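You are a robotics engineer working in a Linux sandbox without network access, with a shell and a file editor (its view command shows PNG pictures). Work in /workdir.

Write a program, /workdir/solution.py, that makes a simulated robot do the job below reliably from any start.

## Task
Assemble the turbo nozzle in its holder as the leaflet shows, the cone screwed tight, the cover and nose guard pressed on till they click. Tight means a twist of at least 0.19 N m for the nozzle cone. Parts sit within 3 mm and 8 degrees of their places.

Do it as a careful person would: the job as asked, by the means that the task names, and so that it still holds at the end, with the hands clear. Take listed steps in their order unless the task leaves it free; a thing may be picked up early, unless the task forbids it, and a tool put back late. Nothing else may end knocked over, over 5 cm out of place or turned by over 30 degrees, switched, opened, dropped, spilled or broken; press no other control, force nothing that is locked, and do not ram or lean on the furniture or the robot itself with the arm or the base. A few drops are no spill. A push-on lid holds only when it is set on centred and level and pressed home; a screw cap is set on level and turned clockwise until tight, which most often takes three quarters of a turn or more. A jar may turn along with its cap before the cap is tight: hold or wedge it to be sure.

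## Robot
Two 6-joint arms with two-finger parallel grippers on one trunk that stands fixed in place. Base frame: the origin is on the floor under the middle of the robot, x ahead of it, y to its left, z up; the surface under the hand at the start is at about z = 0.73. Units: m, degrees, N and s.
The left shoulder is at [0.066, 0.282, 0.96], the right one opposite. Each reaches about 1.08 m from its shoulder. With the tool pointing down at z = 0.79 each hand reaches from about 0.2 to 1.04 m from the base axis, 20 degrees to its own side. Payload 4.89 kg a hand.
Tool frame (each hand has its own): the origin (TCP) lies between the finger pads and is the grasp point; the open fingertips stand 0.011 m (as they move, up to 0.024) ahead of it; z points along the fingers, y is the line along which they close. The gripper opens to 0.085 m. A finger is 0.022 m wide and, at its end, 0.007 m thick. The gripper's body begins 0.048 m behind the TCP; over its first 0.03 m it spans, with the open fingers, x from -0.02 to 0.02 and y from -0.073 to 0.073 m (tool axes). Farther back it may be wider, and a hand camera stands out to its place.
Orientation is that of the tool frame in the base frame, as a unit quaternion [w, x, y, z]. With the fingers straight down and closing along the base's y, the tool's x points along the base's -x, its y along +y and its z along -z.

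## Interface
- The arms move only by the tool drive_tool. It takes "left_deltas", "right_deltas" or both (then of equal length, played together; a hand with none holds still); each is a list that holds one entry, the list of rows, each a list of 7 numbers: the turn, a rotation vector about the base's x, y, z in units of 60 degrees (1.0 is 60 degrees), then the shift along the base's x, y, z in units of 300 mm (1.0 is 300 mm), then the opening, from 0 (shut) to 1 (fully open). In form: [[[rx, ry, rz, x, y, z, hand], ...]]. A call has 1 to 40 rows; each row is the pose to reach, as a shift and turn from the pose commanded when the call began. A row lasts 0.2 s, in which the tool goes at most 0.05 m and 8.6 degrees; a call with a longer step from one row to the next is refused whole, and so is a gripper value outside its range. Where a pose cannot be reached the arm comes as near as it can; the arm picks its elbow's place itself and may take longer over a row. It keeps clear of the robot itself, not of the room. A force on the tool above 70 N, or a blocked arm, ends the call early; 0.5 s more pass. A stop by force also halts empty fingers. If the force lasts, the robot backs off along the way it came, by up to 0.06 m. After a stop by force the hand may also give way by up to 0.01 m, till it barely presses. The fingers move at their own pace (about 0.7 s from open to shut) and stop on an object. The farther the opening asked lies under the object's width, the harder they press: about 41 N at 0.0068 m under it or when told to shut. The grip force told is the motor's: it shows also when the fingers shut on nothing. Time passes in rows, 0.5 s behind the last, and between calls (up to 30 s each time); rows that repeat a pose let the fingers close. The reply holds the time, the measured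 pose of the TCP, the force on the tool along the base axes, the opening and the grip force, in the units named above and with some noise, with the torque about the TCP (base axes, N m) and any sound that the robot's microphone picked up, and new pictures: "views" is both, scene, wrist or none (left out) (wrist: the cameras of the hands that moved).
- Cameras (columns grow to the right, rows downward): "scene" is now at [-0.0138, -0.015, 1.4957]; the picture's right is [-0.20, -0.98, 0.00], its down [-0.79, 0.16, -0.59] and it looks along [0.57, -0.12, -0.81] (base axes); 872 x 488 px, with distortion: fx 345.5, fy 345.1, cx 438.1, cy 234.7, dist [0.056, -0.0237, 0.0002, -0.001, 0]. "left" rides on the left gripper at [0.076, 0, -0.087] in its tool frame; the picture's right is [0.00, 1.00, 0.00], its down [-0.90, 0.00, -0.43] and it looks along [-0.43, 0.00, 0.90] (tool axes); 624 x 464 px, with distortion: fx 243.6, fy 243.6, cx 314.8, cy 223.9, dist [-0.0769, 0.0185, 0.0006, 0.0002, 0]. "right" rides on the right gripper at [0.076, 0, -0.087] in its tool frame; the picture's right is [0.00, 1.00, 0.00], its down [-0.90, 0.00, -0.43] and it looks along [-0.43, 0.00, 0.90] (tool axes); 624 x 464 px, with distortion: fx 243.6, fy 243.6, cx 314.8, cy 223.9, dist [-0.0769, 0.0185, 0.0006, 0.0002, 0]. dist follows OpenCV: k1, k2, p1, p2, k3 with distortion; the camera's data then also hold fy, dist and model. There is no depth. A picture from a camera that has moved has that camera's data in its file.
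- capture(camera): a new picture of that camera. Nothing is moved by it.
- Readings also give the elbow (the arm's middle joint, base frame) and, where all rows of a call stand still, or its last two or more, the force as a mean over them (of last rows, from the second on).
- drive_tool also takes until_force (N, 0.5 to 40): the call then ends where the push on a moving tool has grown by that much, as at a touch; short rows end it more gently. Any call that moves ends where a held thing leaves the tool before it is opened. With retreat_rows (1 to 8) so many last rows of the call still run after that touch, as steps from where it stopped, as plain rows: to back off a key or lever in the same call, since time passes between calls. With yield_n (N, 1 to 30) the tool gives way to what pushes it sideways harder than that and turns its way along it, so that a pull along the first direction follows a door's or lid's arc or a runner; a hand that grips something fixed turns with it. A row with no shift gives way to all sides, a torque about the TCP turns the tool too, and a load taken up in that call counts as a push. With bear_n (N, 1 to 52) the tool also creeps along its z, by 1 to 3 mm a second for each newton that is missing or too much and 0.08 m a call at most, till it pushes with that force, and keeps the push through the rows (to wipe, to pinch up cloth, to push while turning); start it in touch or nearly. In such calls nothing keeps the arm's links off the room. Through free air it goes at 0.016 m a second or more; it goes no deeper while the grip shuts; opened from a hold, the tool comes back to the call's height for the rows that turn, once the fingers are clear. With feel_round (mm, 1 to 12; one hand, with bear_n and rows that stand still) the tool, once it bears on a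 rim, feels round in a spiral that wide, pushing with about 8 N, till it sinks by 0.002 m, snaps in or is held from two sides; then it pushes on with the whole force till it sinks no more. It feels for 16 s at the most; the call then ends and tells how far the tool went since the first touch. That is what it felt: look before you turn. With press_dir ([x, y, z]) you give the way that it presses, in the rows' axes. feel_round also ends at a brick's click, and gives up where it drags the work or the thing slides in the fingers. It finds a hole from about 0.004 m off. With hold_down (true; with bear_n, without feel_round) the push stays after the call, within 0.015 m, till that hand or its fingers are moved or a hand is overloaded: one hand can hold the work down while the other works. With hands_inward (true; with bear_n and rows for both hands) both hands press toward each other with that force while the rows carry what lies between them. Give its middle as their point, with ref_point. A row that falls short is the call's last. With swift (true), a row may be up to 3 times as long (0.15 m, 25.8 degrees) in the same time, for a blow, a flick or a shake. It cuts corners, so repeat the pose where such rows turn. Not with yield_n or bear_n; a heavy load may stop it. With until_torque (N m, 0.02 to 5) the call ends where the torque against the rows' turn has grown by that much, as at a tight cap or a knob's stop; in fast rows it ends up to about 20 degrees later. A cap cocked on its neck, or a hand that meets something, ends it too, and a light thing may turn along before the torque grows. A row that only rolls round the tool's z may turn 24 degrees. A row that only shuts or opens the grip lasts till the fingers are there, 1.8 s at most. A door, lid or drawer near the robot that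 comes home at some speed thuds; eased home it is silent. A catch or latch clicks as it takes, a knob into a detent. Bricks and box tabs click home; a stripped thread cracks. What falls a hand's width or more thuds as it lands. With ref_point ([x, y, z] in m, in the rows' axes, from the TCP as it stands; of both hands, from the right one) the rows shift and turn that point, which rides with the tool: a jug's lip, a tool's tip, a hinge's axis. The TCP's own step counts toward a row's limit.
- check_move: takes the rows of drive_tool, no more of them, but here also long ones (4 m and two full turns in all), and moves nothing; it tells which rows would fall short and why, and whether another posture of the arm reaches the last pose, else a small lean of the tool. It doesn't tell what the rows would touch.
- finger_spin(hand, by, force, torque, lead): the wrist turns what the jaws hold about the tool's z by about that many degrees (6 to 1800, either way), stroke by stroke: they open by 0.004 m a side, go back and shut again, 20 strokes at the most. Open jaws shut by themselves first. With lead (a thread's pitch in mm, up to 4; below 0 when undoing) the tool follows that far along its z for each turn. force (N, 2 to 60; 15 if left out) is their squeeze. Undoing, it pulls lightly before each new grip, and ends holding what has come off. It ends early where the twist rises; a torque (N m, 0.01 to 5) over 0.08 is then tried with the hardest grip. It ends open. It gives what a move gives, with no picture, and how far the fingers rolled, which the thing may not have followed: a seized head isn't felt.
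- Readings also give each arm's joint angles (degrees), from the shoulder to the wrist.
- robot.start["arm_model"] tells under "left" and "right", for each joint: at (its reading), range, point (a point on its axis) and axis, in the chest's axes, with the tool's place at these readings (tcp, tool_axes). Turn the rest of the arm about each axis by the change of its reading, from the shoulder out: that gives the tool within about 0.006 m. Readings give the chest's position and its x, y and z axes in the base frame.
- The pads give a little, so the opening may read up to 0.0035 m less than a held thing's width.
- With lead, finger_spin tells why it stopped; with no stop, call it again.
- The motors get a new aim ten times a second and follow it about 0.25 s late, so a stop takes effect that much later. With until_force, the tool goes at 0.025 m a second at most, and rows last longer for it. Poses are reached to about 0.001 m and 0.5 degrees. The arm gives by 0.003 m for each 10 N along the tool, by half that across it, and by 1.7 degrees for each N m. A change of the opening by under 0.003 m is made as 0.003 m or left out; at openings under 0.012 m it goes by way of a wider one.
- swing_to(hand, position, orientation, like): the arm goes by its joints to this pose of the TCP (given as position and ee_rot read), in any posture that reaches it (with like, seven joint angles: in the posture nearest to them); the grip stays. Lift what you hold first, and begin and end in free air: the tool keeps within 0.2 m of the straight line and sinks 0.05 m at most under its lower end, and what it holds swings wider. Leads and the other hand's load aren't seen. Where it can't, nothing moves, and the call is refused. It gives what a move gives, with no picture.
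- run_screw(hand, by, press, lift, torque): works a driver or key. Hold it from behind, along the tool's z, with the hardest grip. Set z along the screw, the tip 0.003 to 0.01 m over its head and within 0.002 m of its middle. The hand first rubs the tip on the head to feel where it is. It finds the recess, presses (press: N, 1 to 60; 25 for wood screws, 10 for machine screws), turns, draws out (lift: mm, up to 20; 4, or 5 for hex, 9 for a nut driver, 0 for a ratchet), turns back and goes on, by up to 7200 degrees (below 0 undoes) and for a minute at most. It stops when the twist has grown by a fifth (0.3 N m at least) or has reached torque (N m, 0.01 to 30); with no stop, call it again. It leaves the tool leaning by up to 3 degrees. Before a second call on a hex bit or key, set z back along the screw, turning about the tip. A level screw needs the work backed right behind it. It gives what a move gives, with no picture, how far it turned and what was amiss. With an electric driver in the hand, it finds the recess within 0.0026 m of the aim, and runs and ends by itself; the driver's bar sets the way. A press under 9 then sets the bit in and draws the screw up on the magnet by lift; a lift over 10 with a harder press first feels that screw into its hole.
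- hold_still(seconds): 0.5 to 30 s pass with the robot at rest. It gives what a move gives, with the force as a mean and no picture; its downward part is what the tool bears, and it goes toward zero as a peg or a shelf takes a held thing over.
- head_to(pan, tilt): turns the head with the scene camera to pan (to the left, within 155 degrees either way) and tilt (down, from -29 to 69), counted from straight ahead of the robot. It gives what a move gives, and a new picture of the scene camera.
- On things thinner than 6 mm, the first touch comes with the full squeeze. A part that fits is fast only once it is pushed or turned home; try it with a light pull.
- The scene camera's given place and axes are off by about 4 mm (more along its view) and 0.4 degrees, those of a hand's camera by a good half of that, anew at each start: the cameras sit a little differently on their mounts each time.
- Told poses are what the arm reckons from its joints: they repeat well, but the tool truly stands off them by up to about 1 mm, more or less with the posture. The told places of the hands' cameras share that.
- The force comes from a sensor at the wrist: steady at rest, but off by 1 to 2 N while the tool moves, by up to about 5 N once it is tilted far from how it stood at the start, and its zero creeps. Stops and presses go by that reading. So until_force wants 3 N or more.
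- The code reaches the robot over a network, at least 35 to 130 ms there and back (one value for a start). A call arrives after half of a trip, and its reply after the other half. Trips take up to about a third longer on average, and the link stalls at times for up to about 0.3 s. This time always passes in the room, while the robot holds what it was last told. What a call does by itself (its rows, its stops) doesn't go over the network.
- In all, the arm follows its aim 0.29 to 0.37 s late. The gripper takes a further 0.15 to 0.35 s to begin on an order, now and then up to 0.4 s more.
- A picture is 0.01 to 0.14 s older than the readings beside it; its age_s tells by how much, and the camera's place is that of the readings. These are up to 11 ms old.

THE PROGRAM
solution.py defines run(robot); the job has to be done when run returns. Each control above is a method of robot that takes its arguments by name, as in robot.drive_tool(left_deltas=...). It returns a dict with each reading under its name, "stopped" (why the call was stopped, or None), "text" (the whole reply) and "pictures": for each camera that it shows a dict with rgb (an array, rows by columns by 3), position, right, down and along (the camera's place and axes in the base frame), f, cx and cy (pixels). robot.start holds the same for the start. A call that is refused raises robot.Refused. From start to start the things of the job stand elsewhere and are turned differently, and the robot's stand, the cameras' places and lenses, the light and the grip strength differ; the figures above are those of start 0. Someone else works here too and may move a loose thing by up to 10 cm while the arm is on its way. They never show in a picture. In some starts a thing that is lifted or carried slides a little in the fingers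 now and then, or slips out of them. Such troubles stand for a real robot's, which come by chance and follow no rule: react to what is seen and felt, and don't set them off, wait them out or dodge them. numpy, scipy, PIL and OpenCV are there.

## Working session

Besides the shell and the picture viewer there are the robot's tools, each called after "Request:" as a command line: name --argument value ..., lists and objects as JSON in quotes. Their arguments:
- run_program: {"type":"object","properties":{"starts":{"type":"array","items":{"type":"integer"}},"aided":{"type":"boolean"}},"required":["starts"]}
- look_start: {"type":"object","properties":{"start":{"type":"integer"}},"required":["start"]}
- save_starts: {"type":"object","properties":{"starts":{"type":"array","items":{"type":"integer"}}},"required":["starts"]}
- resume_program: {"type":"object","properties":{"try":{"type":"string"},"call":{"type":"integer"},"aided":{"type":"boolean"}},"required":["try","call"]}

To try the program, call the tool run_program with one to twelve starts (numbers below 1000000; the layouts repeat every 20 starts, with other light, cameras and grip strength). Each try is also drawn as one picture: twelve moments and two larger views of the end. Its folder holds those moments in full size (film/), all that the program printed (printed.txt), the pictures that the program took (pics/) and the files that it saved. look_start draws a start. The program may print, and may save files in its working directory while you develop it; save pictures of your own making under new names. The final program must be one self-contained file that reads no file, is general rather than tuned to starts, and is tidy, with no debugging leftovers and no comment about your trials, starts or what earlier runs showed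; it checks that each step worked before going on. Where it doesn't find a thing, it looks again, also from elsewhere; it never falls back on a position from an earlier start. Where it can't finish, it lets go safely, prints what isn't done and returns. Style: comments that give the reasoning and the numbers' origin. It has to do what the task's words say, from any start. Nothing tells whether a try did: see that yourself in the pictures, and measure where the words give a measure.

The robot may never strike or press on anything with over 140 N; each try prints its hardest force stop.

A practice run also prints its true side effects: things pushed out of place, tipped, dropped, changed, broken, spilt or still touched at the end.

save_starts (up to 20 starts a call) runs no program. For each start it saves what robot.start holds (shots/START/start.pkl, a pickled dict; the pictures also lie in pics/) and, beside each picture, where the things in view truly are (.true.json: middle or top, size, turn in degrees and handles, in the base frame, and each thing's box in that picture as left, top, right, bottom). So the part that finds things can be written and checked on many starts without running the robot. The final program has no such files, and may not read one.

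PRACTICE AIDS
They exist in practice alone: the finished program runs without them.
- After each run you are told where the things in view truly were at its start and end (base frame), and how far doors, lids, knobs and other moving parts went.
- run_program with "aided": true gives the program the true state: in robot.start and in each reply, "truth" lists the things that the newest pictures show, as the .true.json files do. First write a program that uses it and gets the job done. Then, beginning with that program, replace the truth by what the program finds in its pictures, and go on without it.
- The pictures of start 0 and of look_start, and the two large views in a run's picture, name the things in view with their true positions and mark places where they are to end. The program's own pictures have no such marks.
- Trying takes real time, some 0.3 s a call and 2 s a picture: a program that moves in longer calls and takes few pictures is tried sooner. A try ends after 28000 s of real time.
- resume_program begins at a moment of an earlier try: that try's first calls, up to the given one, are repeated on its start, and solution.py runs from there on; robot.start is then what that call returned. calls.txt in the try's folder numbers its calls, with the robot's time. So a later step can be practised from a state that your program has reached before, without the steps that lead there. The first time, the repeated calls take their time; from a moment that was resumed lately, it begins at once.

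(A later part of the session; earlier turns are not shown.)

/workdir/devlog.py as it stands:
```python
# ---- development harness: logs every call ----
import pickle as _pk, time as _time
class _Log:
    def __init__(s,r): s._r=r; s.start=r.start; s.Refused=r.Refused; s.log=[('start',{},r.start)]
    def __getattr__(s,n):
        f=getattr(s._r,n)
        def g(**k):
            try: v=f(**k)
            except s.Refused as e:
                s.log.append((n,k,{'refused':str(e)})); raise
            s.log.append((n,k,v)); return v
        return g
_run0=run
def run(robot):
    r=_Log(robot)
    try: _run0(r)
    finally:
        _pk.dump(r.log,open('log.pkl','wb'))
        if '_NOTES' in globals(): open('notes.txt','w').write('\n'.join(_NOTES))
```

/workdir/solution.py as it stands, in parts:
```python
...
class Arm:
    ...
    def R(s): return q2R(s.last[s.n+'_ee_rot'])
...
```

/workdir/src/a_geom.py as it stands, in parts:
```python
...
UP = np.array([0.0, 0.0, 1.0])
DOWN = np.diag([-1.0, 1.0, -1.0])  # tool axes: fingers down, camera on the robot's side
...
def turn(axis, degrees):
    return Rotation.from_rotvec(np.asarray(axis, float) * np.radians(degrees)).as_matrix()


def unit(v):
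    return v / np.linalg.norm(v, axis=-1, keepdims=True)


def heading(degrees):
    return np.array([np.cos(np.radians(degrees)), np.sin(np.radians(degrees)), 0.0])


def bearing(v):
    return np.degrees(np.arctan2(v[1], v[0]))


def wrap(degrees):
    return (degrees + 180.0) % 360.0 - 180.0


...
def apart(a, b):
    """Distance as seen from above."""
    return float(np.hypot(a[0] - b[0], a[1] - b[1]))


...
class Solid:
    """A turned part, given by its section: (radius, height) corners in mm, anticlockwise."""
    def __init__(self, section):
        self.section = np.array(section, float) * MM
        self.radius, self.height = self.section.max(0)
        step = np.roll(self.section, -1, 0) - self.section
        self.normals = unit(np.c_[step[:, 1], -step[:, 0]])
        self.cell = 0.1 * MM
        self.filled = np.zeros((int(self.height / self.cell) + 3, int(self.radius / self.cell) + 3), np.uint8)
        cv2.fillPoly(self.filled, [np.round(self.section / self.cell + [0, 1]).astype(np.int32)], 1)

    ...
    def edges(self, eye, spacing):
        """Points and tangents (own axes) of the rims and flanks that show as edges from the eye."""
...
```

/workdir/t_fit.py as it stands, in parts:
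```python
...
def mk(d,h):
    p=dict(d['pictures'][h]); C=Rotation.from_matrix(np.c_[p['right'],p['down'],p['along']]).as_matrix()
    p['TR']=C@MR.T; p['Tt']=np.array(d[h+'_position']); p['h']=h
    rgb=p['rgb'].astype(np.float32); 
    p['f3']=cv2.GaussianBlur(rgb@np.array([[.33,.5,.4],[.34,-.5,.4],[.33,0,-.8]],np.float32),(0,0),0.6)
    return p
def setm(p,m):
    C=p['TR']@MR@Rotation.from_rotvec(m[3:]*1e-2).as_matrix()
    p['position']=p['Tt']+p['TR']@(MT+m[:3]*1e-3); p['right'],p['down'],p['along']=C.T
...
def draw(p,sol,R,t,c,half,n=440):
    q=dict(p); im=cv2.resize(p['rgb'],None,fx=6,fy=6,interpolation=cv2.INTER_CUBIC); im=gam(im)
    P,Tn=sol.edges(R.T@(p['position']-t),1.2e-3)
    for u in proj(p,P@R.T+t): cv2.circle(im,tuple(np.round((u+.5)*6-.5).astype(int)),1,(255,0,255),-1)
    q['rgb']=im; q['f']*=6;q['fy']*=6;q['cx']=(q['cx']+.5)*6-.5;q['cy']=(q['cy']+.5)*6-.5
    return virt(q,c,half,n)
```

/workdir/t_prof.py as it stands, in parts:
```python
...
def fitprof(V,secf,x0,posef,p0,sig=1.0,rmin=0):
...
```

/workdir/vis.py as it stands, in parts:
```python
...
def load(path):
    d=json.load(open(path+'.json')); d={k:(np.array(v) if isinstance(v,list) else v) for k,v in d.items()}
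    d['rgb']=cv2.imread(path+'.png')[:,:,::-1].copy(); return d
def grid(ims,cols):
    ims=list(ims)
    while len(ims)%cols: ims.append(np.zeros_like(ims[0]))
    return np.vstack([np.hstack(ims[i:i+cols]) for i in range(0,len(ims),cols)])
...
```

View /workdir/v/a.png

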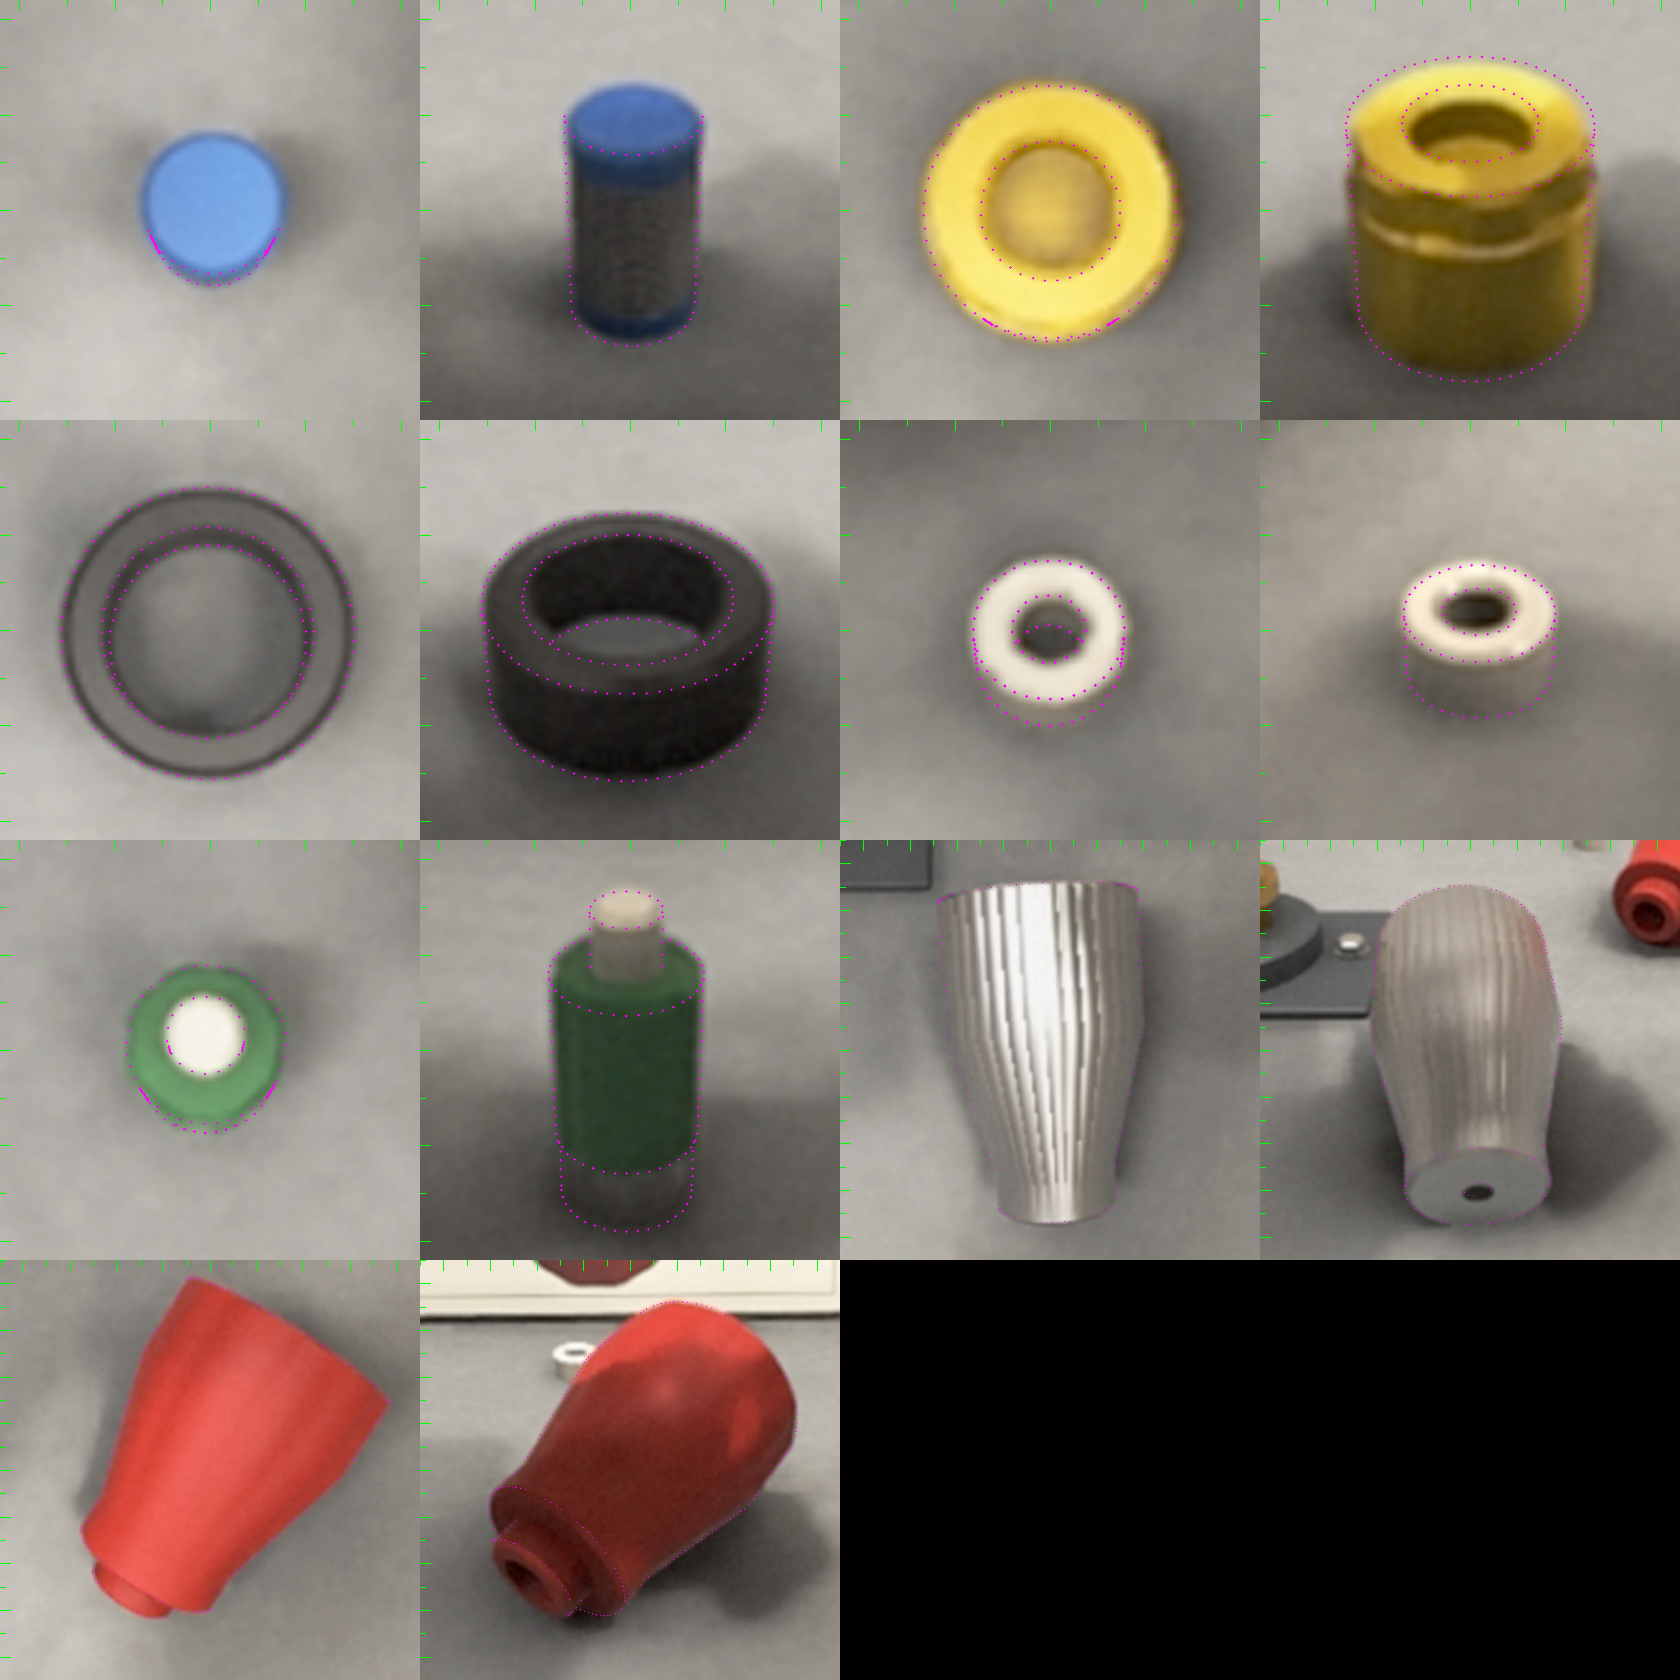

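```bash
cd /workdir && sed -i 's/int(self.height \/ self.cell) + 3, int(self.radius \/ self.cell) + 3/int(self.height \/ self.cell) + 5, int(self.radius \/ self.cell) + 5/' src/a_geom.py && cat > exp_core.py <<'EOF'
from scipy.optimize import least_squares
_NOTES=[]
np.set_printoptions(precision=2,suppress=True,linewidth=200)
def note(*a): _NOTES.append(' '.join(str(x) for x in a))
def q2R(q): return Rotation.from_quat([q[1],q[2],q[3],q[0]]).as_matrix()
def att(yaw,pitch=0): return turn(UP,yaw)@turn([0,1,0],pitch)@DOWN
MR=Rotation.from_euler('xyz',[-25.44,0,90],degrees=True).as_matrix(); MT=np.array([.0755,0,-.0875])
def tip(w): return np.interp(w,[0,.025,.051,.07,.085],[.024,.0238,.0209,.0165,.0108])
class Arm:
    def __init__(s,robot,side):
        s.r=robot; s.side=side; s.take(robot.start); s.aim=s.p.copy(); s.aimR=s.R.copy(); s.grip=1.0
        s.yaw=wrap(bearing(-s.R[:,0])); s.pitch=0
    def take(s,d):
        s.d=d; h=s.side; s.p=np.array(d[h+'_position']); s.R=q2R(d[h+'_ee_rot']); s.w=d[h+'_opening']; s.F=np.array(d[h+'_force']); s.M=np.array(d[h+'_torque'])
        return d
    def go(s,p=None,yaw=None,pitch=None,w=None,step=.04,deg=8,hold=2,look=False,**kw):
        p=s.aim if p is None else np.array(p,float); yaw=s.yaw if yaw is None else yaw; pitch=s.pitch if pitch is None else pitch
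        if w is not None: s.grip=w/.085
        n=max(1,int(np.ceil(max(np.linalg.norm(p-s.aim)/step,np.hypot(yaw-s.yaw,pitch-s.pitch)/deg))))
        rows=[]
        for k in list(range(1,n+1))+[n]*hold:
            f=k/n; R=att(s.yaw+(yaw-s.yaw)*f,s.pitch+(pitch-s.pitch)*f)
            rows.append([*(Rotation.from_matrix(R@s.aimR.T).as_rotvec(degrees=True)/60).tolist(),*((p-s.aim)*f/.3).tolist(),float(s.grip)])
        if look: kw['views']='wrist'
        d=s.take(s.r.drive_tool(**{s.side+'_deltas':[rows]},**kw))
        s.aim=p.copy(); s.aimR=att(yaw,pitch); s.yaw=yaw; s.pitch=pitch
        if d['stopped'] or 'bear_n' in kw or 'yield_n' in kw:
            s.aim=s.p.copy(); s.aimR=s.R.copy(); s.yaw=yaw+wrap(bearing(s.R[:,1])-90-yaw)
        return d
    def exact(s,p,n=4,**kw):
        p=np.array(p,float); s.go(p,**kw); e=[(s.p-p)*1e3]
        for i in range(n):
            if np.linalg.norm((s.p-p)[:2])<.0002: break
            s.aim=s.p.copy(); s.go(p); e.append((s.p-p)*1e3)
        note('exact',*e)
    def st(s,tag=''):
        extra=[l for l in s.d['text'].split('\n') if not l.startswith(('time_s','left_','right_','chest','head','left joints','right joints'))]
        note(tag,s.p*1e3,'F',s.F,'M',s.M,'w',s.w,s.d[s.side+'_grasp_force'],extra)
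def truth(robot,n):
    d=robot.capture(camera='scene')
    for t in d['truth']:
        if t['name']==n: return t
EOF
cat > build_exp.sh <<'EOF'
cat src/a_geom.py exp_core.py $1 devlog.py > solution.py
EOF
cat > e1.py <<'EOF'
def run(robot):
    a=Arm(robot,'right')
    T={t['name']:t for t in robot.start['truth']}
    rng=np.random.default_rng(0)
    for i in range(5):
        p=np.array([.55,-.07,.85])+rng.uniform(-.05,.05,3)
        a.go(p); e=[(a.p-p)*1e3]
        for j in range(3): a.go(p); e.append((a.p-p)*1e3)
        note('stay',*e)
    for i in range(5):
        p=np.array([.55,-.07,.85])+rng.uniform(-.05,.05,3); a.exact(p)
    for j in range(8):
        p=p+[0,0,-.003]; a.go(p); note('down',(a.p-p)*1e3,Rotation.from_matrix(a.R@a.aimR.T).as_rotvec(degrees=True))
    note(robot.check_move(right_deltas=[[[0,0,0,1,0,0,1],[0,0,0,2,0,0,1]]]))
    note(robot.check_move(right_deltas=[[[0,0,0,.1,0,0,1]]]))
    for n in ['gauze filter','swirl insert','nose guard','rotor','ceramic seat','nozzle cover','nozzle cone']:
        c=np.array(T[n]['centre'])
        a.go([*c[:2],.86],0,0)
        for yaw,pitch,dx,z in [(0,0,.055,.80),(0,-35,0,.80),(70,-30,0,.80),(-70,-30,0,.80)]:
            if n=='ceramic seat' and yaw==0: pitch*=.5; dx*=.3
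            a.go(np.array([*c[:2],z])+heading(yaw)*dx,yaw,pitch,look=True,hold=3)
        a.go([*c[:2],.86],0,0)
EOF
sh build_exp.sh e1.py
```

```text
(no output)
```

Request:
run_program --starts '[0]' --aided true

```text
start 0: the program ran to its end; ended at 199 s after 93 calls; force stops 0; side effects: none; picture: runs/005_start0/film.png
truly, at the start (base frame, m): gauze filter middle [0.414, -0.038, 0.742], turned -161.0 degrees; swirl insert middle [0.383, -0.12, 0.741], turned 163.0 degrees; rotor middle [0.672, 0.041, 0.748], turned -49.0 degrees; ceramic seat middle [0.731, -0.209, 0.734], turned 115.0 degrees; nozzle cone middle [0.526, -0.151, 0.749], turned -177.0 degrees; nozzle cover middle [0.634, -0.228, 0.752], turned 144.0 degrees; nose guard middle [0.403, 0.029, 0.736], turned -118.0 degrees; leaflet middle [0.879, 0.42, 0.863], turned -90.0 degrees; yellow tray middle [0.605, 0.26, 0.741], turned -90.0 degrees; nozzle inlet body middle [0.605, -0.07, 0.751], turned -90.0 degrees; light switch rocker middle [0.984, 0.2, 1.193], turned to 7.0 degrees (shut -7.0, open 7.0); new piston middle [0.545, 0.535, 0.752], turned -90.0 degrees; rusty piston middle [0.705, 0.605, 0.752], turned -90.0 degrees; leaflet middle [0.873, -0.112, 0.863], turned -89.0 degrees
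truly, at the end (base frame, m): gauze filter middle [0.414, -0.038, 0.742], turned -161.0 degrees; swirl insert middle [0.364, -0.062, 0.741], turned 167.0 degrees; rotor middle [0.672, 0.041, 0.748], turned -49.0 degrees; ceramic seat middle [0.731, -0.209, 0.734], turned 115.0 degrees; nozzle cone middle [0.526, -0.151, 0.749], turned -177.0 degrees; nozzle cover middle [0.634, -0.228, 0.752], turned 144.0 degrees; nose guard middle [0.403, 0.029, 0.736], turned -118.0 degrees; nozzle inlet body middle [0.605, -0.07, 0.751], turned -90.0 degrees; leaflet middle [0.879, 0.42, 0.863], turned -90.0 degrees; yellow tray middle [0.605, 0.26, 0.741], turned -90.0 degrees; leaflet middle [0.873, -0.112, 0.863], turned -89.0 degrees; light switch rocker middle [0.984, 0.2, 1.193], turned to 7.0 degrees (shut -7.0, open 7.0); new piston middle [0.545, 0.535, 0.752], turned -90.0 degrees; rusty piston middle [0.705, 0.605, 0.752], turned -90.0 degrees
truly, parts that move: light switch rocker turns from -7 (shut) to 7 (open) degrees: 7 at the start, 7 to 7 on the way, 7 at the end
```

```bash
cd /workdir && cat $(ls -d runs/* | tail -1)/notes.txt | cut -c1-900
```

```text
stay [-0.2  -0.28 -0.5 ] [-0.1  -0.38 -0.4 ] [-0.1  -0.38 -0.4 ] [-0.1  -0.38 -0.4 ]
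stay [0.35 0.17 0.22] [0.35 0.07 0.02] [0.35 0.07 0.02] [0.35 0.17 0.02]
stay [ 0.24 -0.15  0.24] [ 0.14 -0.05  0.34] [ 0.14 -0.05  0.34] [ 0.14 -0.05  0.34]
stay [-0.11  0.11 -0.57] [-0.11  0.11 -0.47] [-0.21  0.11 -0.47] [-0.21  0.11 -0.47]
stay [-0.24 -0.36 -0.37] [-0.24 -0.26 -0.47] [-0.24 -0.26 -0.47] [-0.24 -0.26 -0.47]
exact [ 0.23 -0.12  0.05] [ 0.33 -0.22  0.15] [-0.67  0.68  0.05] [ 0.33  0.18 -1.05] [ 0.23 -0.92  0.25]
exact [-0.17 -0.47 -0.03] [-0.27 -0.37  0.07] [-0.17  0.43  0.27] [1.03 0.13 0.27] [-0.27 -0.77  0.27]
exact [-0.63 -0.06 -0.32] [ 0.57 -0.36 -0.22] [-0.53 -0.16  0.78] [ 0.17  0.84 -0.12] [ 0.37 -0.06 -0.22]
exact [ 0.36 -0.37 -0.52] [ 0.26 -0.27 -0.52] [-0.74  1.03  0.68] [ 0.06 -0.27 -0.32] [ 0.16 -0.27  0.18]
exact [0.02 0.05 0.25]
down [0.02 0.05 0.15] [ 0.11  0.11 -0.  ]
down [0.02 0.05 0.15] [ 0.11  0.11 -0.  ]
down [ 0.12 -0.05  0.15] [ 0.11  0.11 -0.  ]
down [-0.08  0.05  0.15] [ 0.11  0.11 -0.  ]
down [-0.08 -0.15  0.15] [ 0.11  0.11 -0.  ]
down [-0.18  0.05  0.05] [ 0.11  0.11 -0.  ]
down [-0.18 -0.05  0.15] [ 0.11  0.11 -0.  ]
down [-0.08  0.05  0.05] [ 0.11  0.11 -0.  ]
{'stopped': None, 'text': 'right hand would fall short: row 2 (row 2: joint 3 at its end (1 is at the shoulder); short by 0.296 m and 0.0 degrees; no clear posture reaches the last pose from here)', 'right hand would fall short': 'row 2 (row 2: joint 3 at its end (1 is at the shoulder); short by 0.296 m and 0.0 degrees; no clear posture reaches the last pose from here)', 'truth': [{'name': 'gauze filter', 'centre': [0.414, -0.038, 0.742], 'size': [0.014, 0.014, 0.025], 'yaw': -161.0, 'tilt': 0, 'foot_top_z': [0.73, 0.755]}, {'name': 'swirl insert', 'centre': [0.383, -0.12, 0.741], 'size': [0.026, 0.026, 0.023], 'yaw': 163.0, 'tilt': 0, 'foot_top_z': [0.73, 0.753]}, {'name':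 'rotor', 'centre': [0.672, 0.041, 0.748], 'size': [0.016, 0.016, 0.037], 'yaw': -49.0, 'tilt': 0, 'foot_top_z': [0.73, 0.767]}, {'name': 'ceramic seat', 'centre': [0.731, -0.209, 0.734], 'size': [0.016, 0.016, 0.009],
{'stopped': None, 'text': 'every row is in reach', 'every row is in reach': '', 'truth': [{'name': 'gauze filter', 'centre': [0.414, -0.038, 0.742], 'size': [0.014, 0.014, 0.025], 'yaw': -161.0, 'tilt': 0, 'foot_top_z': [0.73, 0.755]}, {'name': 'swirl insert', 'centre': [0.383, -0.12, 0.741], 'size': [0.026, 0.026, 0.023], 'yaw': 163.0, 'tilt': 0, 'foot_top_z': [0.73, 0.753]}, {'name': 'rotor', 'centre': [0.672, 0.041, 0.748], 'size': [0.016, 0.016, 0.037], 'yaw': -49.0, 'tilt': 0, 'foot_top_z': [0.73, 0.767]}, {'name': 'ceramic seat', 'centre': [0.731, -0.209, 0.734], 'size': [0.016, 0.016, 0.009], 'yaw': 115.0, 'tilt': 0, 'foot_top_z': [0.73, 0.739]}, {'name': 'nozzle cone', 'centre': [0.526, -0.151, 0.749], 'size': [0.042, 0.042, 0.067], 'yaw': -177.0, 'tilt': 102, 'foot_top_z': [0.722, 0.777]}, {'name': 'nozzle cover', 'centre': [0.634, -0.228, 0.752], 'size': [0.05, 0.05, 0.065], 'y
```

```bash
cd /workdir && cat > e2.py <<'EOF'
def run(robot):
    a=Arm(robot,'right')
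    p=np.array([.6,-.07,.85]); a.go(p)
    def seq(tag,d,n):
        nonlocal p
        e=[]
        for j in range(n):
            p=p+np.array(d)*1e-3; a.go(p); e.append(np.round((a.p-p)*1e3,1))
        note(tag,d,*e)
    seq('x',[.2,0,0],8); seq('x',[-.2,0,0],8); seq('y',[0,.2,0],8); seq('y',[0,-.2,0],8)
    seq('x',[1,0,0],5); seq('x',[-1,0,0],5); seq('y',[0,1,0],5); seq('y',[0,-1,0],5)
    for i in range(2): seq('z',[0,0,-3],4); seq('z',[0,0,3],4)
    for i in range(2): seq('z',[0,0,-15],2); seq('z',[0,0,15],2)
    for i in range(3): seq('z',[2,2,-2],3); seq('z',[-2,-2,2],3)
EOF
sh build_exp.sh e2.py
```

```text
(no output)
```

Request:
run_program --starts '[0]'

```text
start 0: the program ran to its end; ended at 135 s after 95 calls; force stops 0; side effects: none; picture: runs/006_start0/film.png
truly, at the start (base frame, m): gauze filter middle [0.414, -0.038, 0.742], turned -161.0 degrees; swirl insert middle [0.383, -0.12, 0.741], turned 163.0 degrees; rotor middle [0.672, 0.041, 0.748], turned -49.0 degrees; ceramic seat middle [0.731, -0.209, 0.734], turned 115.0 degrees; nozzle cone middle [0.526, -0.151, 0.749], turned -177.0 degrees; nozzle cover middle [0.634, -0.228, 0.752], turned 144.0 degrees; nose guard middle [0.403, 0.029, 0.736], turned -118.0 degrees; leaflet middle [0.879, 0.42, 0.863], turned -90.0 degrees; yellow tray middle [0.605, 0.26, 0.741], turned -90.0 degrees; nozzle inlet body middle [0.605, -0.07, 0.751], turned -90.0 degrees; light switch rocker middle [0.984, 0.2, 1.193], turned to 7.0 degrees (shut -7.0, open 7.0); new piston middle [0.545, 0.535, 0.752], turned -90.0 degrees; rusty piston middle [0.705, 0.605, 0.752], turned -90.0 degrees; leaflet middle [0.873, -0.112, 0.863], turned -89.0 degrees
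truly, at the end (base frame, m): gauze filter middle [0.414, -0.038, 0.742], turned -161.0 degrees; swirl insert middle [0.383, -0.12, 0.741], turned 163.0 degrees; rotor middle [0.672, 0.041, 0.748], turned -49.0 degrees; ceramic seat middle [0.731, -0.209, 0.734], turned 115.0 degrees; nozzle cone middle [0.526, -0.151, 0.749], turned -177.0 degrees; nozzle cover middle [0.634, -0.228, 0.752], turned 144.0 degrees; nose guard middle [0.403, 0.029, 0.736], turned -118.0 degrees; nozzle inlet body middle [0.605, -0.07, 0.751], turned -90.0 degrees; leaflet middle [0.873, -0.112, 0.863], turned -89.0 degrees; leaflet middle [0.879, 0.42, 0.863], turned -90.0 degrees; yellow tray middle [0.605, 0.26, 0.741], turned -90.0 degrees; light switch rocker middle [0.984, 0.2, 1.193], turned to 7.0 degrees (shut -7.0, open 7.0); new piston middle [0.545, 0.535, 0.752], turned -90.0 degrees; rusty piston middle [0.705, 0.605, 0.752], turned -90.0 degrees
truly, parts that move: light switch rocker turns from -7 (shut) to 7 (open) degrees: 7 at the start, 7 to 7 on the way, 7 at the end
```

```bash
cd /workdir && cat $(ls -d runs/* | tail -1)/notes.txt | cut -c1-900 | sed 's/  */ /g'
```

```text
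x [0.2, 0, 0] [ 0. -0.4 -0.1] [-0.2 -0.4 -0.1] [-0.4 -0.4 -0.1] [0.2 0. 0. ] [0. 0. 0.] [-0.2 0. 0. ] [-0.4 0. 0. ] [ 0.6 -0.3 0. ]
x [-0.2, 0, 0] [ 0.8 -0.2 0. ] [0. 0.2 0. ] [0.2 0.2 0. ] [0.4 0.2 0. ] [0.6 0.2 0. ] [0.8 0.2 0. ] [0. 0.2 0. ] [0.2 0.2 0. ]
y [0, 0.2, 0] [ 0.2 -0.1 0. ] [ 0.2 -0.3 0. ] [ 0.3 -0.5 0. ] [ 0.4 0.7 -0.1] [ 0.4 0.4 -0.1] [ 0.4 0.2 -0.1] [ 0.4 -0. -0.1] [ 0.4 -0.2 -0.1]
y [0, -0.2, 0] [ 0.4 -0. -0.1] [ 0.4 0.2 -0.1] [ 0.4 0.4 -0.1] [ 0.4 0.6 -0.1] [ 0.4 0.8 -0.1] [ 0.3 -0.3 0. ] [ 0.3 -0.1 0. ] [0.3 0.1 0. ]
x [1, 0, 0] [0.3 0.1 0. ] [ 0.2 -0.3 0. ] [ 0.1 -0.5 -0.1] [ 0.3 0.3 -0.1] [ 0.2 0.3 -0.2]
x [-1, 0, 0] [ 0.5 0.4 -0.3] [0.3 0.5 0. ] [ 0.1 -0.1 0. ] [0.2 0. 0. ] [ 0.3 0.2 -0.1]
y [0, 1, 0] [0.4 0.2 0. ] [ 0.6 0.2 -0.2] [ 0.1 -0.1 -0.2] [ 0.5 -0.1 -0.2] [ 0.5 -0.1 -0.1]
y [0, -1, 0] [ 0.4 -0.1 -0.1] [ 0.1 -0.2 0.1] [-0.1 0. 0. ] [-0.2 -0.1 0.1] [0.5 0.2 0. ]
z [0, 0, -3] [ 0.3 0.3 -0.3] [ 0.3 0.2 -0.2] [ 0.3 0.2 -0.3] [ 0.3 0.1 -0.4]
z [0, 0, 3] [ 0.2 0.2 -0.1] [ 0.3 0.3 -0.2] [ 0.1 -0.1 -0.1] [0.2 0. 0.1]
z [0, 0, -3] [ 0.3 0. -0.2] [ 0.1 0.1 -0.2] [0.1 0. 0. ] [ 0.2 0. -0.2]
z [0, 0, 3] [ 0.3 -0.2 -0.3] [ 0.2 -0.1 0. ] [ 0.3 0.3 -0.1] [ 0.2 0.1 -0.1]
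z [0, 0, -15] [ 0. 0.1 -0.1] [0.1 0. 0.2]
z [0, 0, 15] [ 0. -0.2 0.1] [-0.2 -0.1 0.2]
z [0, 0, -15] [-0.2 -0.1 0.2] [ 0.2 0. -0.1]
z [0, 0, 15] [ 0. 0. -0.2] [-0.3 -0.2 0.1]
z [2, 2, -2] [0.5 0.3 0.2] [0.1 0.2 0.2] [ 0.2 -0.4 0.2]
z [-2, -2, 2] [0. 0.1 0.2] [0.5 0.4 0.1] [ 0.5 -0.1 0.2]
z [2, 2, -2] [ 0.3 0. -0.2] [-0.3 -0.2 0. ] [ 0.1 0.4 -0.1]
z [-2, -2, 2] [0.7 0.3 0. ] [ 0.4 0.2 -0.2] [-0.2 0.4 -0.2]
z [2, 2, -2] [ 0.5 0.1 -0.1] [-0.2 0. 0. ] [0. 0.1 0.2]
z [-2, -2, 2] [0. 0.4 0.1] [ 0.4 0.2 -0.1] [ 0.2 -0.1 0.1]
```

```bash
cd /workdir && cat > t_prof2.py <<'EOF'
__name__='x'
exec(open('t_prof.py').read())
L=pickle.load(open('runs/005_start0/log.pkl','rb'))
T={t['name']:t for t in L[0][2]['truth']}
m=np.array([-0.4,0.21,1.42,0.05,-0.25,-0.09])
VV=[mk(d,'right') for n,k,d in L[1:] if 'right' in d.get('pictures',{})]
for v in VV: setm(v,m)
S={'gauze filter':(lambda x:[(0,0),(x[0],0),(x[0],x[1]),(0,x[1])],[7,25]),
 'swirl insert':(lambda x:[(7.5,0),(x[0],0),(x[0],x[3]),(x[4],x[3]+.5),(x[4],x[1]),(x[2],x[1]),(x[2],19),(0,19),(0,15),(7.5,15)],[13,22.5,6.5,18,12.3]),
 'nose guard':(lambda x:[(x[2],0),(x[0],0),(x[0],x[1]),(x[2],x[1])],[15,12.5,10.5]),
 'rotor':(lambda x:[(0,0),(x[0],0),(x[0],x[1]),(x[2],x[1]),(x[2],x[3]),(x[4],x[3]),(x[4],x[5]),(0,x[5])],[6,8,7.7,29.5,3.5,36.5]),
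 'ceramic seat':(lambda x:[(x[2],0),(x[0],0),(x[0],x[1]),(x[2],x[1])],[8,8.5,3.7]),
 'nozzle cover':(lambda x:[(21.5,0),(x[0],0),(x[0],x[1]),(x[2],x[3]),(x[2],x[4]),(x[5],x[4]),(x[5],x[6]),(5,x[6]),(5,56),(13,56),(21.5,20)],[25,18,16.7,49,57,9.8,64]),
 'nozzle cone':(lambda x:[(16.5,0),(x[0],0),(x[0],x[1]),(x[2],x[3]),(x[2],x[4]),(2.5,x[4]),(2.5,62),(8.5,62),(16.5,30)],[21,28,13,58,66]),}
ims=[]
stand=lambda p:(np.eye(3),np.array([p[0],p[1],729.4+p[2]/20])*1e-3)
for i,(n,(f,x0)) in enumerate(S.items()):
    V=VV[4*i:4*i+4]; c=np.array(T[n]['centre'])*1e3
    if n=='swirl insert': c[:2]=364,-62; V=VV[0:4]
    big=n.startswith('nozzle')
    pf,p0=(lie,[*c,T[n]['yaw'],102]) if big else (stand,[*c[:2],0])
    if n=='swirl insert':
        c[:2]=383,-120; p0=[383,-120,0]; V=VV[:4]
    x,p,e=fitprof(V,f,x0,pf,p0); print(n,x,p,c,T[n]['yaw'],round(e,2))
    ims+=[draw(v,Solid(f(x)),*pf(p),c*1e-3,.04 if big else .02,420) for v in V[1:3]]
cv2.imwrite('v/a.png',grid(ims,5))
for n,k,d in L:
    for t in d.get('truth',[]):
        if t['name']=='swirl insert' and t['centre'][0]<.37: print(d['time_s'],d['right_position']);break
    else: continue
    break
EOF
python3 t_prof2.py
```

```text
gauze filter [ 6.79 23.73] [413.3  -38.24   4.48] [414. -38. 742.] -161.0 0.22
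swirl insert [12.81 22.    6.2  15.66 11.61] [ 382.33 -119.82    6.08] [ 383. -120.  741.] 163.0 0.22
nose guard [14.9  11.25 10.62] [402.44  29.02   8.51] [403.  29. 736.] -118.0 0.19
rotor [ 5.98  8.36  7.82 28.18  3.56 35.42] [671.73  41.29   1.36] [672.  41. 748.] -49.0 0.17
ceramic seat [7.89 0.15 3.66] [ 729.96 -208.98  153.3 ] [ 731. -209.  734.] 115.0 0.19
nozzle cover [24.6  18.56 16.63 49.42 57.66  9.35 64.69] [ 633.8  -226.96  750.04  144.31  101.84] [ 634. -228.  752.] 144.0 0.31
nozzle cone [20.89 27.66 12.87 57.86 65.88] [ 525.07 -150.4   748.33 -176.48  101.88] [ 526. -151.  749.] -177.0 0.21
95.1 [0.4378, -0.12, 0.8001]
```

View /workdir/v/a.png

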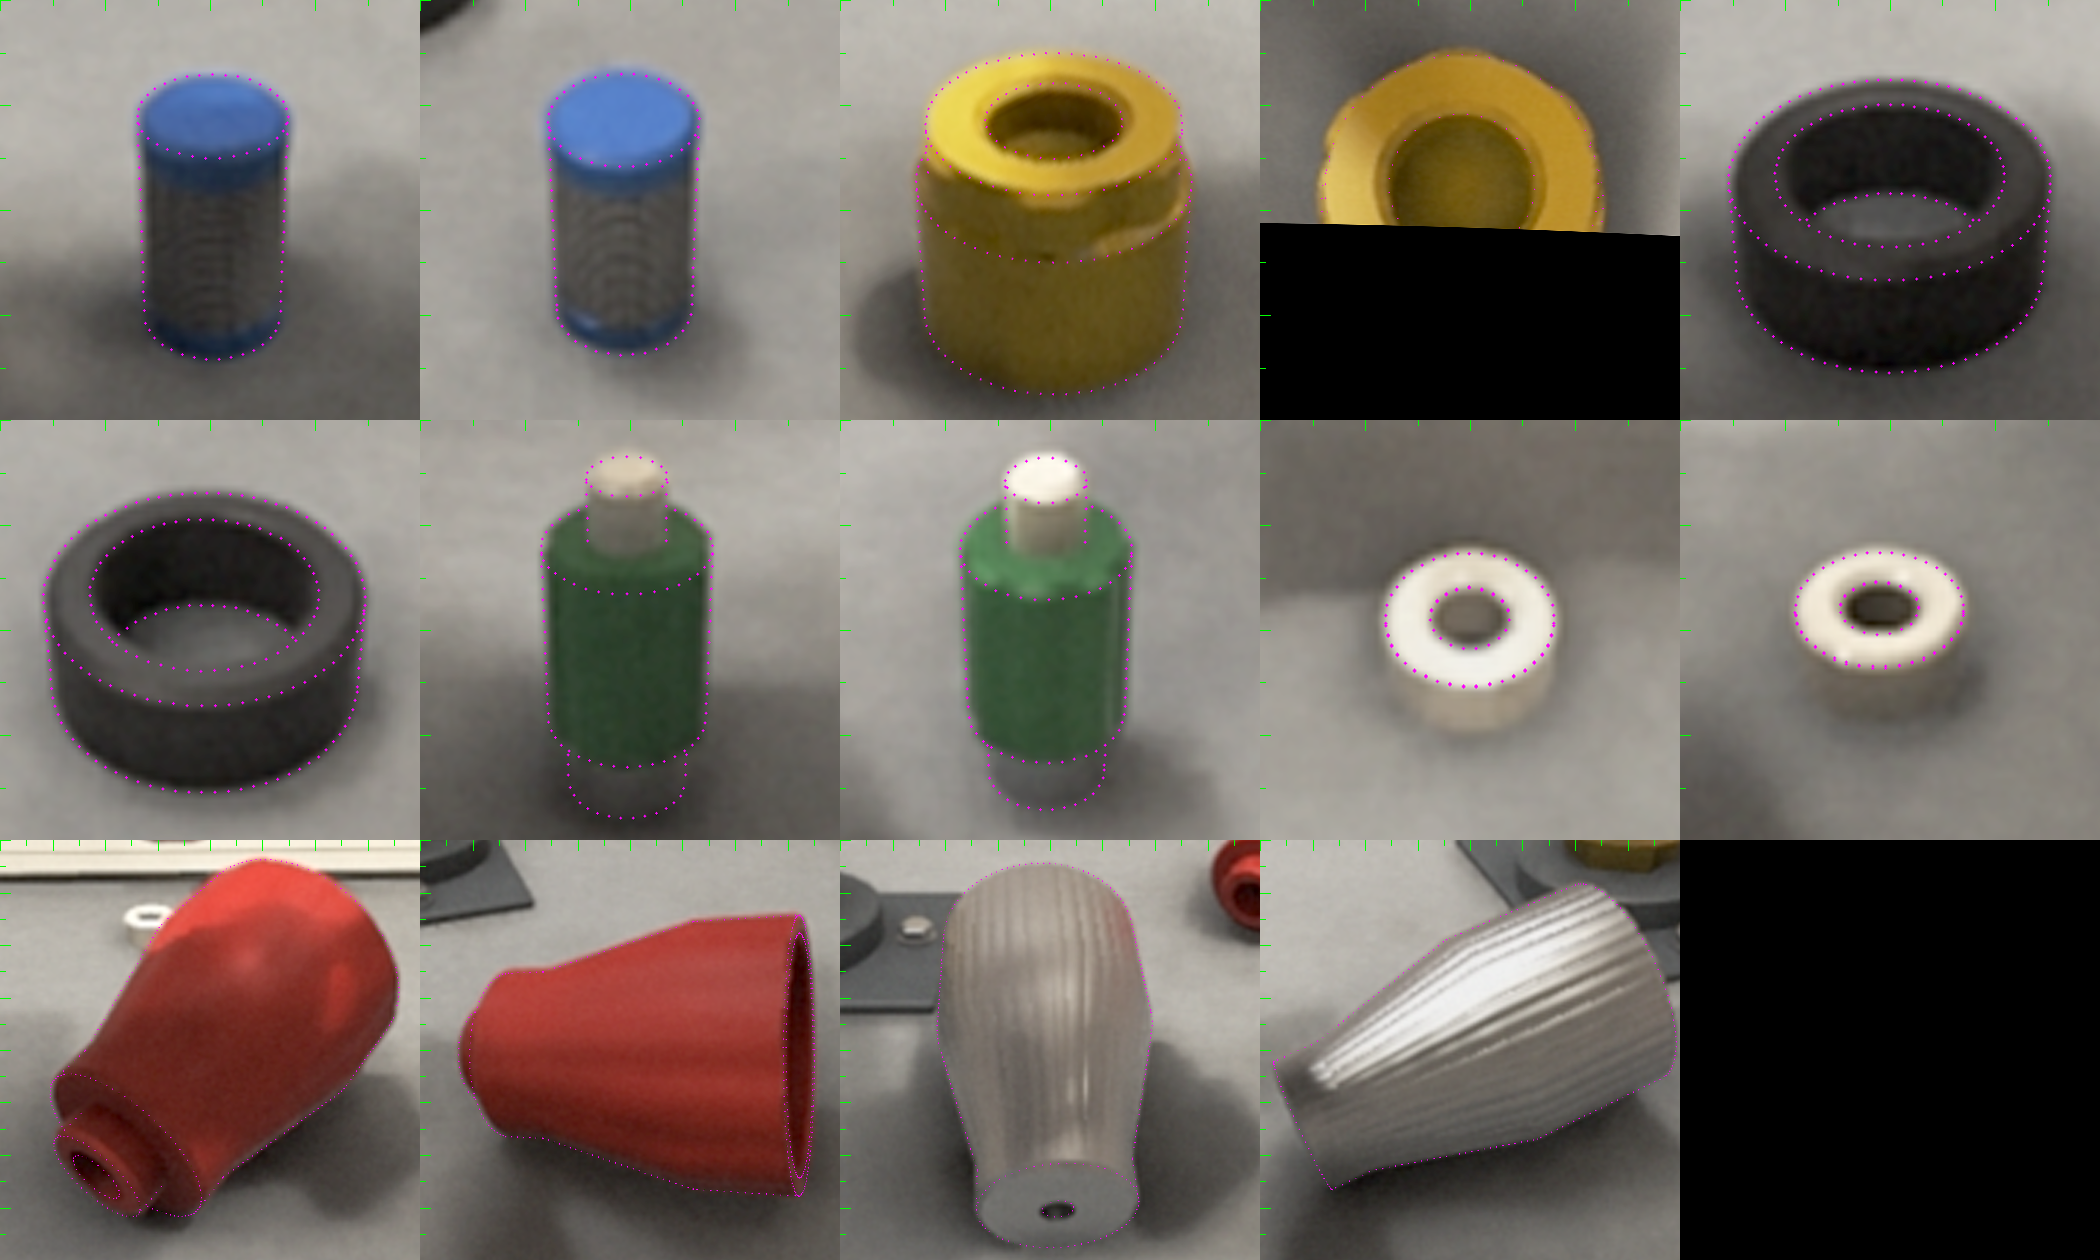

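```bash
cd /workdir && cat > exp_vis.py <<'EOF'
SOL={'gauze filter':Solid([(0,0),(6.9,0),(6.9,24),(0,24)]),
'swirl insert':Solid([(7.5,0),(12.85,0),(12.85,16),(11.7,16.5),(11.7,22),(6.3,22),(6.3,16),(0,16),(0,14),(7.5,14)]),
'nose guard':Solid([(10.6,0),(14.9,0),(14.9,11.6),(10.6,11.6)]),
'rotor':Solid([(0,0),(6,0),(6,8.2),(7.8,8.2),(7.8,28.3),(3.55,28.3),(3.55,35.6),(0,35.6)]),
'ceramic seat':Solid([(3.7,0),(7.9,0),(7.9,7.8),(3.7,7.8)]),
'nozzle cover':Solid([(21.5,0),(24.6,0),(24.6,18.3),(16.6,49),(16.6,57),(9.6,57),(9.6,64),(5,64),(5,56),(13,56),(21.5,20)]),
'nozzle cone':Solid([(16.5,0),(20.9,0),(20.9,27.7),(12.9,58),(12.9,66),(2.5,66),(2.5,62),(8.5,62),(16.5,30)])}
class View:
    def __init__(s,d,h,m):
        p=s.pic=d['pictures'][h]; C=Rotation.from_matrix(np.c_[p['right'],p['down'],p['along']]).as_matrix()
        s.TR=C@MR.T; s.Tt=np.array(d[h+'_position'])
        s.R=C@Rotation.from_rotvec(m[3:]*1e-2).as_matrix(); s.t=s.Tt+s.TR@(MT+m[:3]*1e-3)
        s.f3=cv2.GaussianBlur(p['rgb'].astype(np.float32)@np.array([[.33,.5,.4],[.34,-.5,.4],[.33,0,-.8]],np.float32),(0,0),0.6)
    def proj(s,P):
        Q=(P-s.t)@s.R; x=Q[...,0]/Q[...,2]; y=Q[...,1]/Q[...,2]; p=s.pic
        k1,k2,p1,p2,k3=p['dist'];r2=x*x+y*y;g=1+k1*r2+k2*r2*r2
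        return np.stack([p['f']*(x*g+2*p1*x*y+p2*(r2+2*x*x))+p['cx'],p['fy']*(y*g+p1*(r2+2*y*y)+2*p2*x*y)+p['cy']],-1)
    def search(s,P,Tn,L):
        uv=s.proj(P); t=unit(s.proj(P+1e-4*Tn)-uv); n=np.c_[-t[:,1],t[:,0]]
        u=np.arange(-L-1,L+1.01,.25)
        q=(uv[:,None]+n[:,None]*u[:,None]).astype(np.float32)
        c=cv2.remap(s.f3,q[...,0],q[...,1],cv2.INTER_CUBIC)
        g=np.linalg.norm(c[:,4:]-c[:,:-4],axis=2); u=u[2:-2]
        pk=(g[:,1:-1]>=g[:,:-2])&(g[:,1:-1]>g[:,2:])
        sc=np.sqrt(g[:,1:-1])*pk*np.exp(-.5*(u[1:-1]/L)**2)
        k=sc.argmax(1)+1; i=np.arange(len(k))
        a,b,c=g[i,k-1],g[i,k],g[i,k+1]
        off=u[k]+.25*np.clip(.5*(a-c)/np.minimum(a-2*b+c,-1e-6),-1,1)
        return uv+n*off[:,None],n,np.minimum(b/15,1)*(sc.max(1)>0)
def fit(sol,V,pose,x,Ls=(5,4,3,2,1.5)):
    x=np.array(x,float); x0=x.copy()
    for L in Ls:
        R,t=pose(x); M=[]
        for v in V:
            P,Tn=sol.edges(R.T@(v.t-t),1e-3); M.append((P,*v.search(P@R.T+t,Tn@R.T,L)))
        def res(x):
            R,t=pose(x); return np.concatenate([((v.proj(P@R.T+t)-q)*n).sum(1)*w for v,(P,q,n,w) in zip(V,M)]+[.1*(x-x0)])
        o=least_squares(res,x,loss='soft_l1',f_scale=L/4); x=o.x
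    return x
M0=np.array([-0.4,0.21,1.42,0.05,-0.25,-0.09]); Z0=.7294; B=np.array([.6046,-.06987])
def where(robot,n):
    return np.array(truth(robot,n)['centre'])
def pick(robot,a,n,bite,yaw=0):
    sol=SOL[n]; h=sol.height; dia=2*sol.radius; w=min(dia+.018,.085)
    c=where(robot,n)
    while 1:
        a.go([*a.aim[:2],max(a.aim[2],.89)]); a.go([*c[:2],.89],yaw,0,w)
        d=a.go([*c[:2],Z0+h+.024+.012],look=True,hold=3)
        t=[t for t in d['truth'] if t['name']==n]
        if t and apart(t[0]['centre'],c)<.002: break
        c=where(robot,n)
    x=fit(sol,[View(d,a.side,M0)],lambda x:(np.eye(3),np.array([x[0]*1e-3,x[1]*1e-3,Z0])),c[:2]*1e3)
    note(n,'seen',x,c*1e3)
    z=Z0+h-bite+tip(dia)
    a.go([*(x*1e-3),z],step=.02); a.st('at')
    a.go(w=max(dia-.008,0),hold=0); a.st('shut')
    off=np.r_[x*1e-3,Z0]-a.p; off-=a.R[:,1]*(off@a.R[:,1])
    d=a.go(a.aim+[0,0,.02],look=True,step=.01); a.st('lifted')
    v=View(d,a.side,M0)
    x=fit(sol,[v],lambda x:(np.eye(3),a.p+off+[x[0]*1e-3,x[1]*1e-3,0]),[0,0],(3,2,1.5)); note('off',off*1e3,'in hand',x)
    a.go([*a.aim[:2],.89])
    return off
EOF
cat > build_exp.sh <<'EOF'
cat src/a_geom.py exp_core.py exp_vis.py $1 devlog.py > solution.py
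EOF
cat > e3.py <<'EOF'
def run(robot):
    a=Arm(robot,'right')
    top=.038
    for n,bite in [('gauze filter',.007),('swirl insert',.011),('rotor',.02),('ceramic seat',.0065)]:
        off=pick(robot,a,n,bite)
        p=np.r_[B,Z0+top+.004]-off
        a.go([*p[:2],.89]); a.go(p,step=.02,look=True); a.st('over')
        a.go(p-[0,0,.03],step=.001,until_force=3,look=True,hold=0); a.st('touch'); foot=a.p[2]+off[2]-Z0
        note('foot',foot*1e3,[t for t in a.d['truth'] if t['name']==n])
        a.go(w=2*SOL[n].radius+.012,hold=0); a.st('open')
        a.go(a.aim+[0,0,.025],step=.01,look=True); t=[t for t in a.d['truth'] if t['name']==n][0]; note(t)
        top=t['foot_top_z'][1]-.73
    a.go(a.aim+[0,0,.03])
EOF
sh build_exp.sh e3.py
```

```text
(no output)
```

Request:
run_program --starts '[0]' --aided true

```text
start 0: the program ran to its end; ended at 98 s after 53 calls; force stops 0; side effects: none; picture: runs/007_start0/film.png
truly, at the start (base frame, m): gauze filter middle [0.414, -0.038, 0.742], turned -161.0 degrees; swirl insert middle [0.383, -0.12, 0.741], turned 163.0 degrees; rotor middle [0.672, 0.041, 0.748], turned -49.0 degrees; ceramic seat middle [0.731, -0.209, 0.734], turned 115.0 degrees; nozzle cone middle [0.526, -0.151, 0.749], turned -177.0 degrees; nozzle cover middle [0.634, -0.228, 0.752], turned 144.0 degrees; nose guard middle [0.403, 0.029, 0.736], turned -118.0 degrees; leaflet middle [0.879, 0.42, 0.863], turned -90.0 degrees; yellow tray middle [0.605, 0.26, 0.741], turned -90.0 degrees; nozzle inlet body middle [0.605, -0.07, 0.751], turned -90.0 degrees; light switch rocker middle [0.984, 0.2, 1.193], turned to 7.0 degrees (shut -7.0, open 7.0); new piston middle [0.545, 0.535, 0.752], turned -90.0 degrees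; rusty piston middle [0.705, 0.605, 0.752], turned -90.0 degrees; leaflet middle [0.873, -0.112, 0.863], turned -89.0 degrees
truly, at the end (base frame, m): swirl insert middle [0.605, -0.07, 0.775], turned 163.0 degrees; rotor middle [0.605, -0.07, 0.799], turned -49.0 degrees; ceramic seat middle [0.605, -0.07, 0.815], turned 115.0 degrees; nozzle cone middle [0.526, -0.151, 0.749], turned -177.0 degrees; nozzle cover middle [0.634, -0.228, 0.752], turned 144.0 degrees; nose guard middle [0.403, 0.029, 0.736], turned -118.0 degrees; nozzle inlet body middle [0.605, -0.07, 0.751], turned -90.0 degrees; leaflet middle [0.879, 0.42, 0.863], turned -90.0 degrees; leaflet middle [0.873, -0.112, 0.863], turned -89.0 degrees; yellow tray middle [0.605, 0.26, 0.741], turned -90.0 degrees; light switch rocker middle [0.984, 0.2, 1.193], turned to 7.0 degrees (shut -7.0, open 7.0); new piston middle [0.545, 0.535, 0.752], turned -90.0 degrees; rusty piston middle [0.705, 0.605, 0.752], turned -90.0 degrees
truly, parts that move: light switch rocker turns from -7 (shut) to 7 (open) degrees: 7 at the start, 7 to 7 on the way, 7 at the end
```

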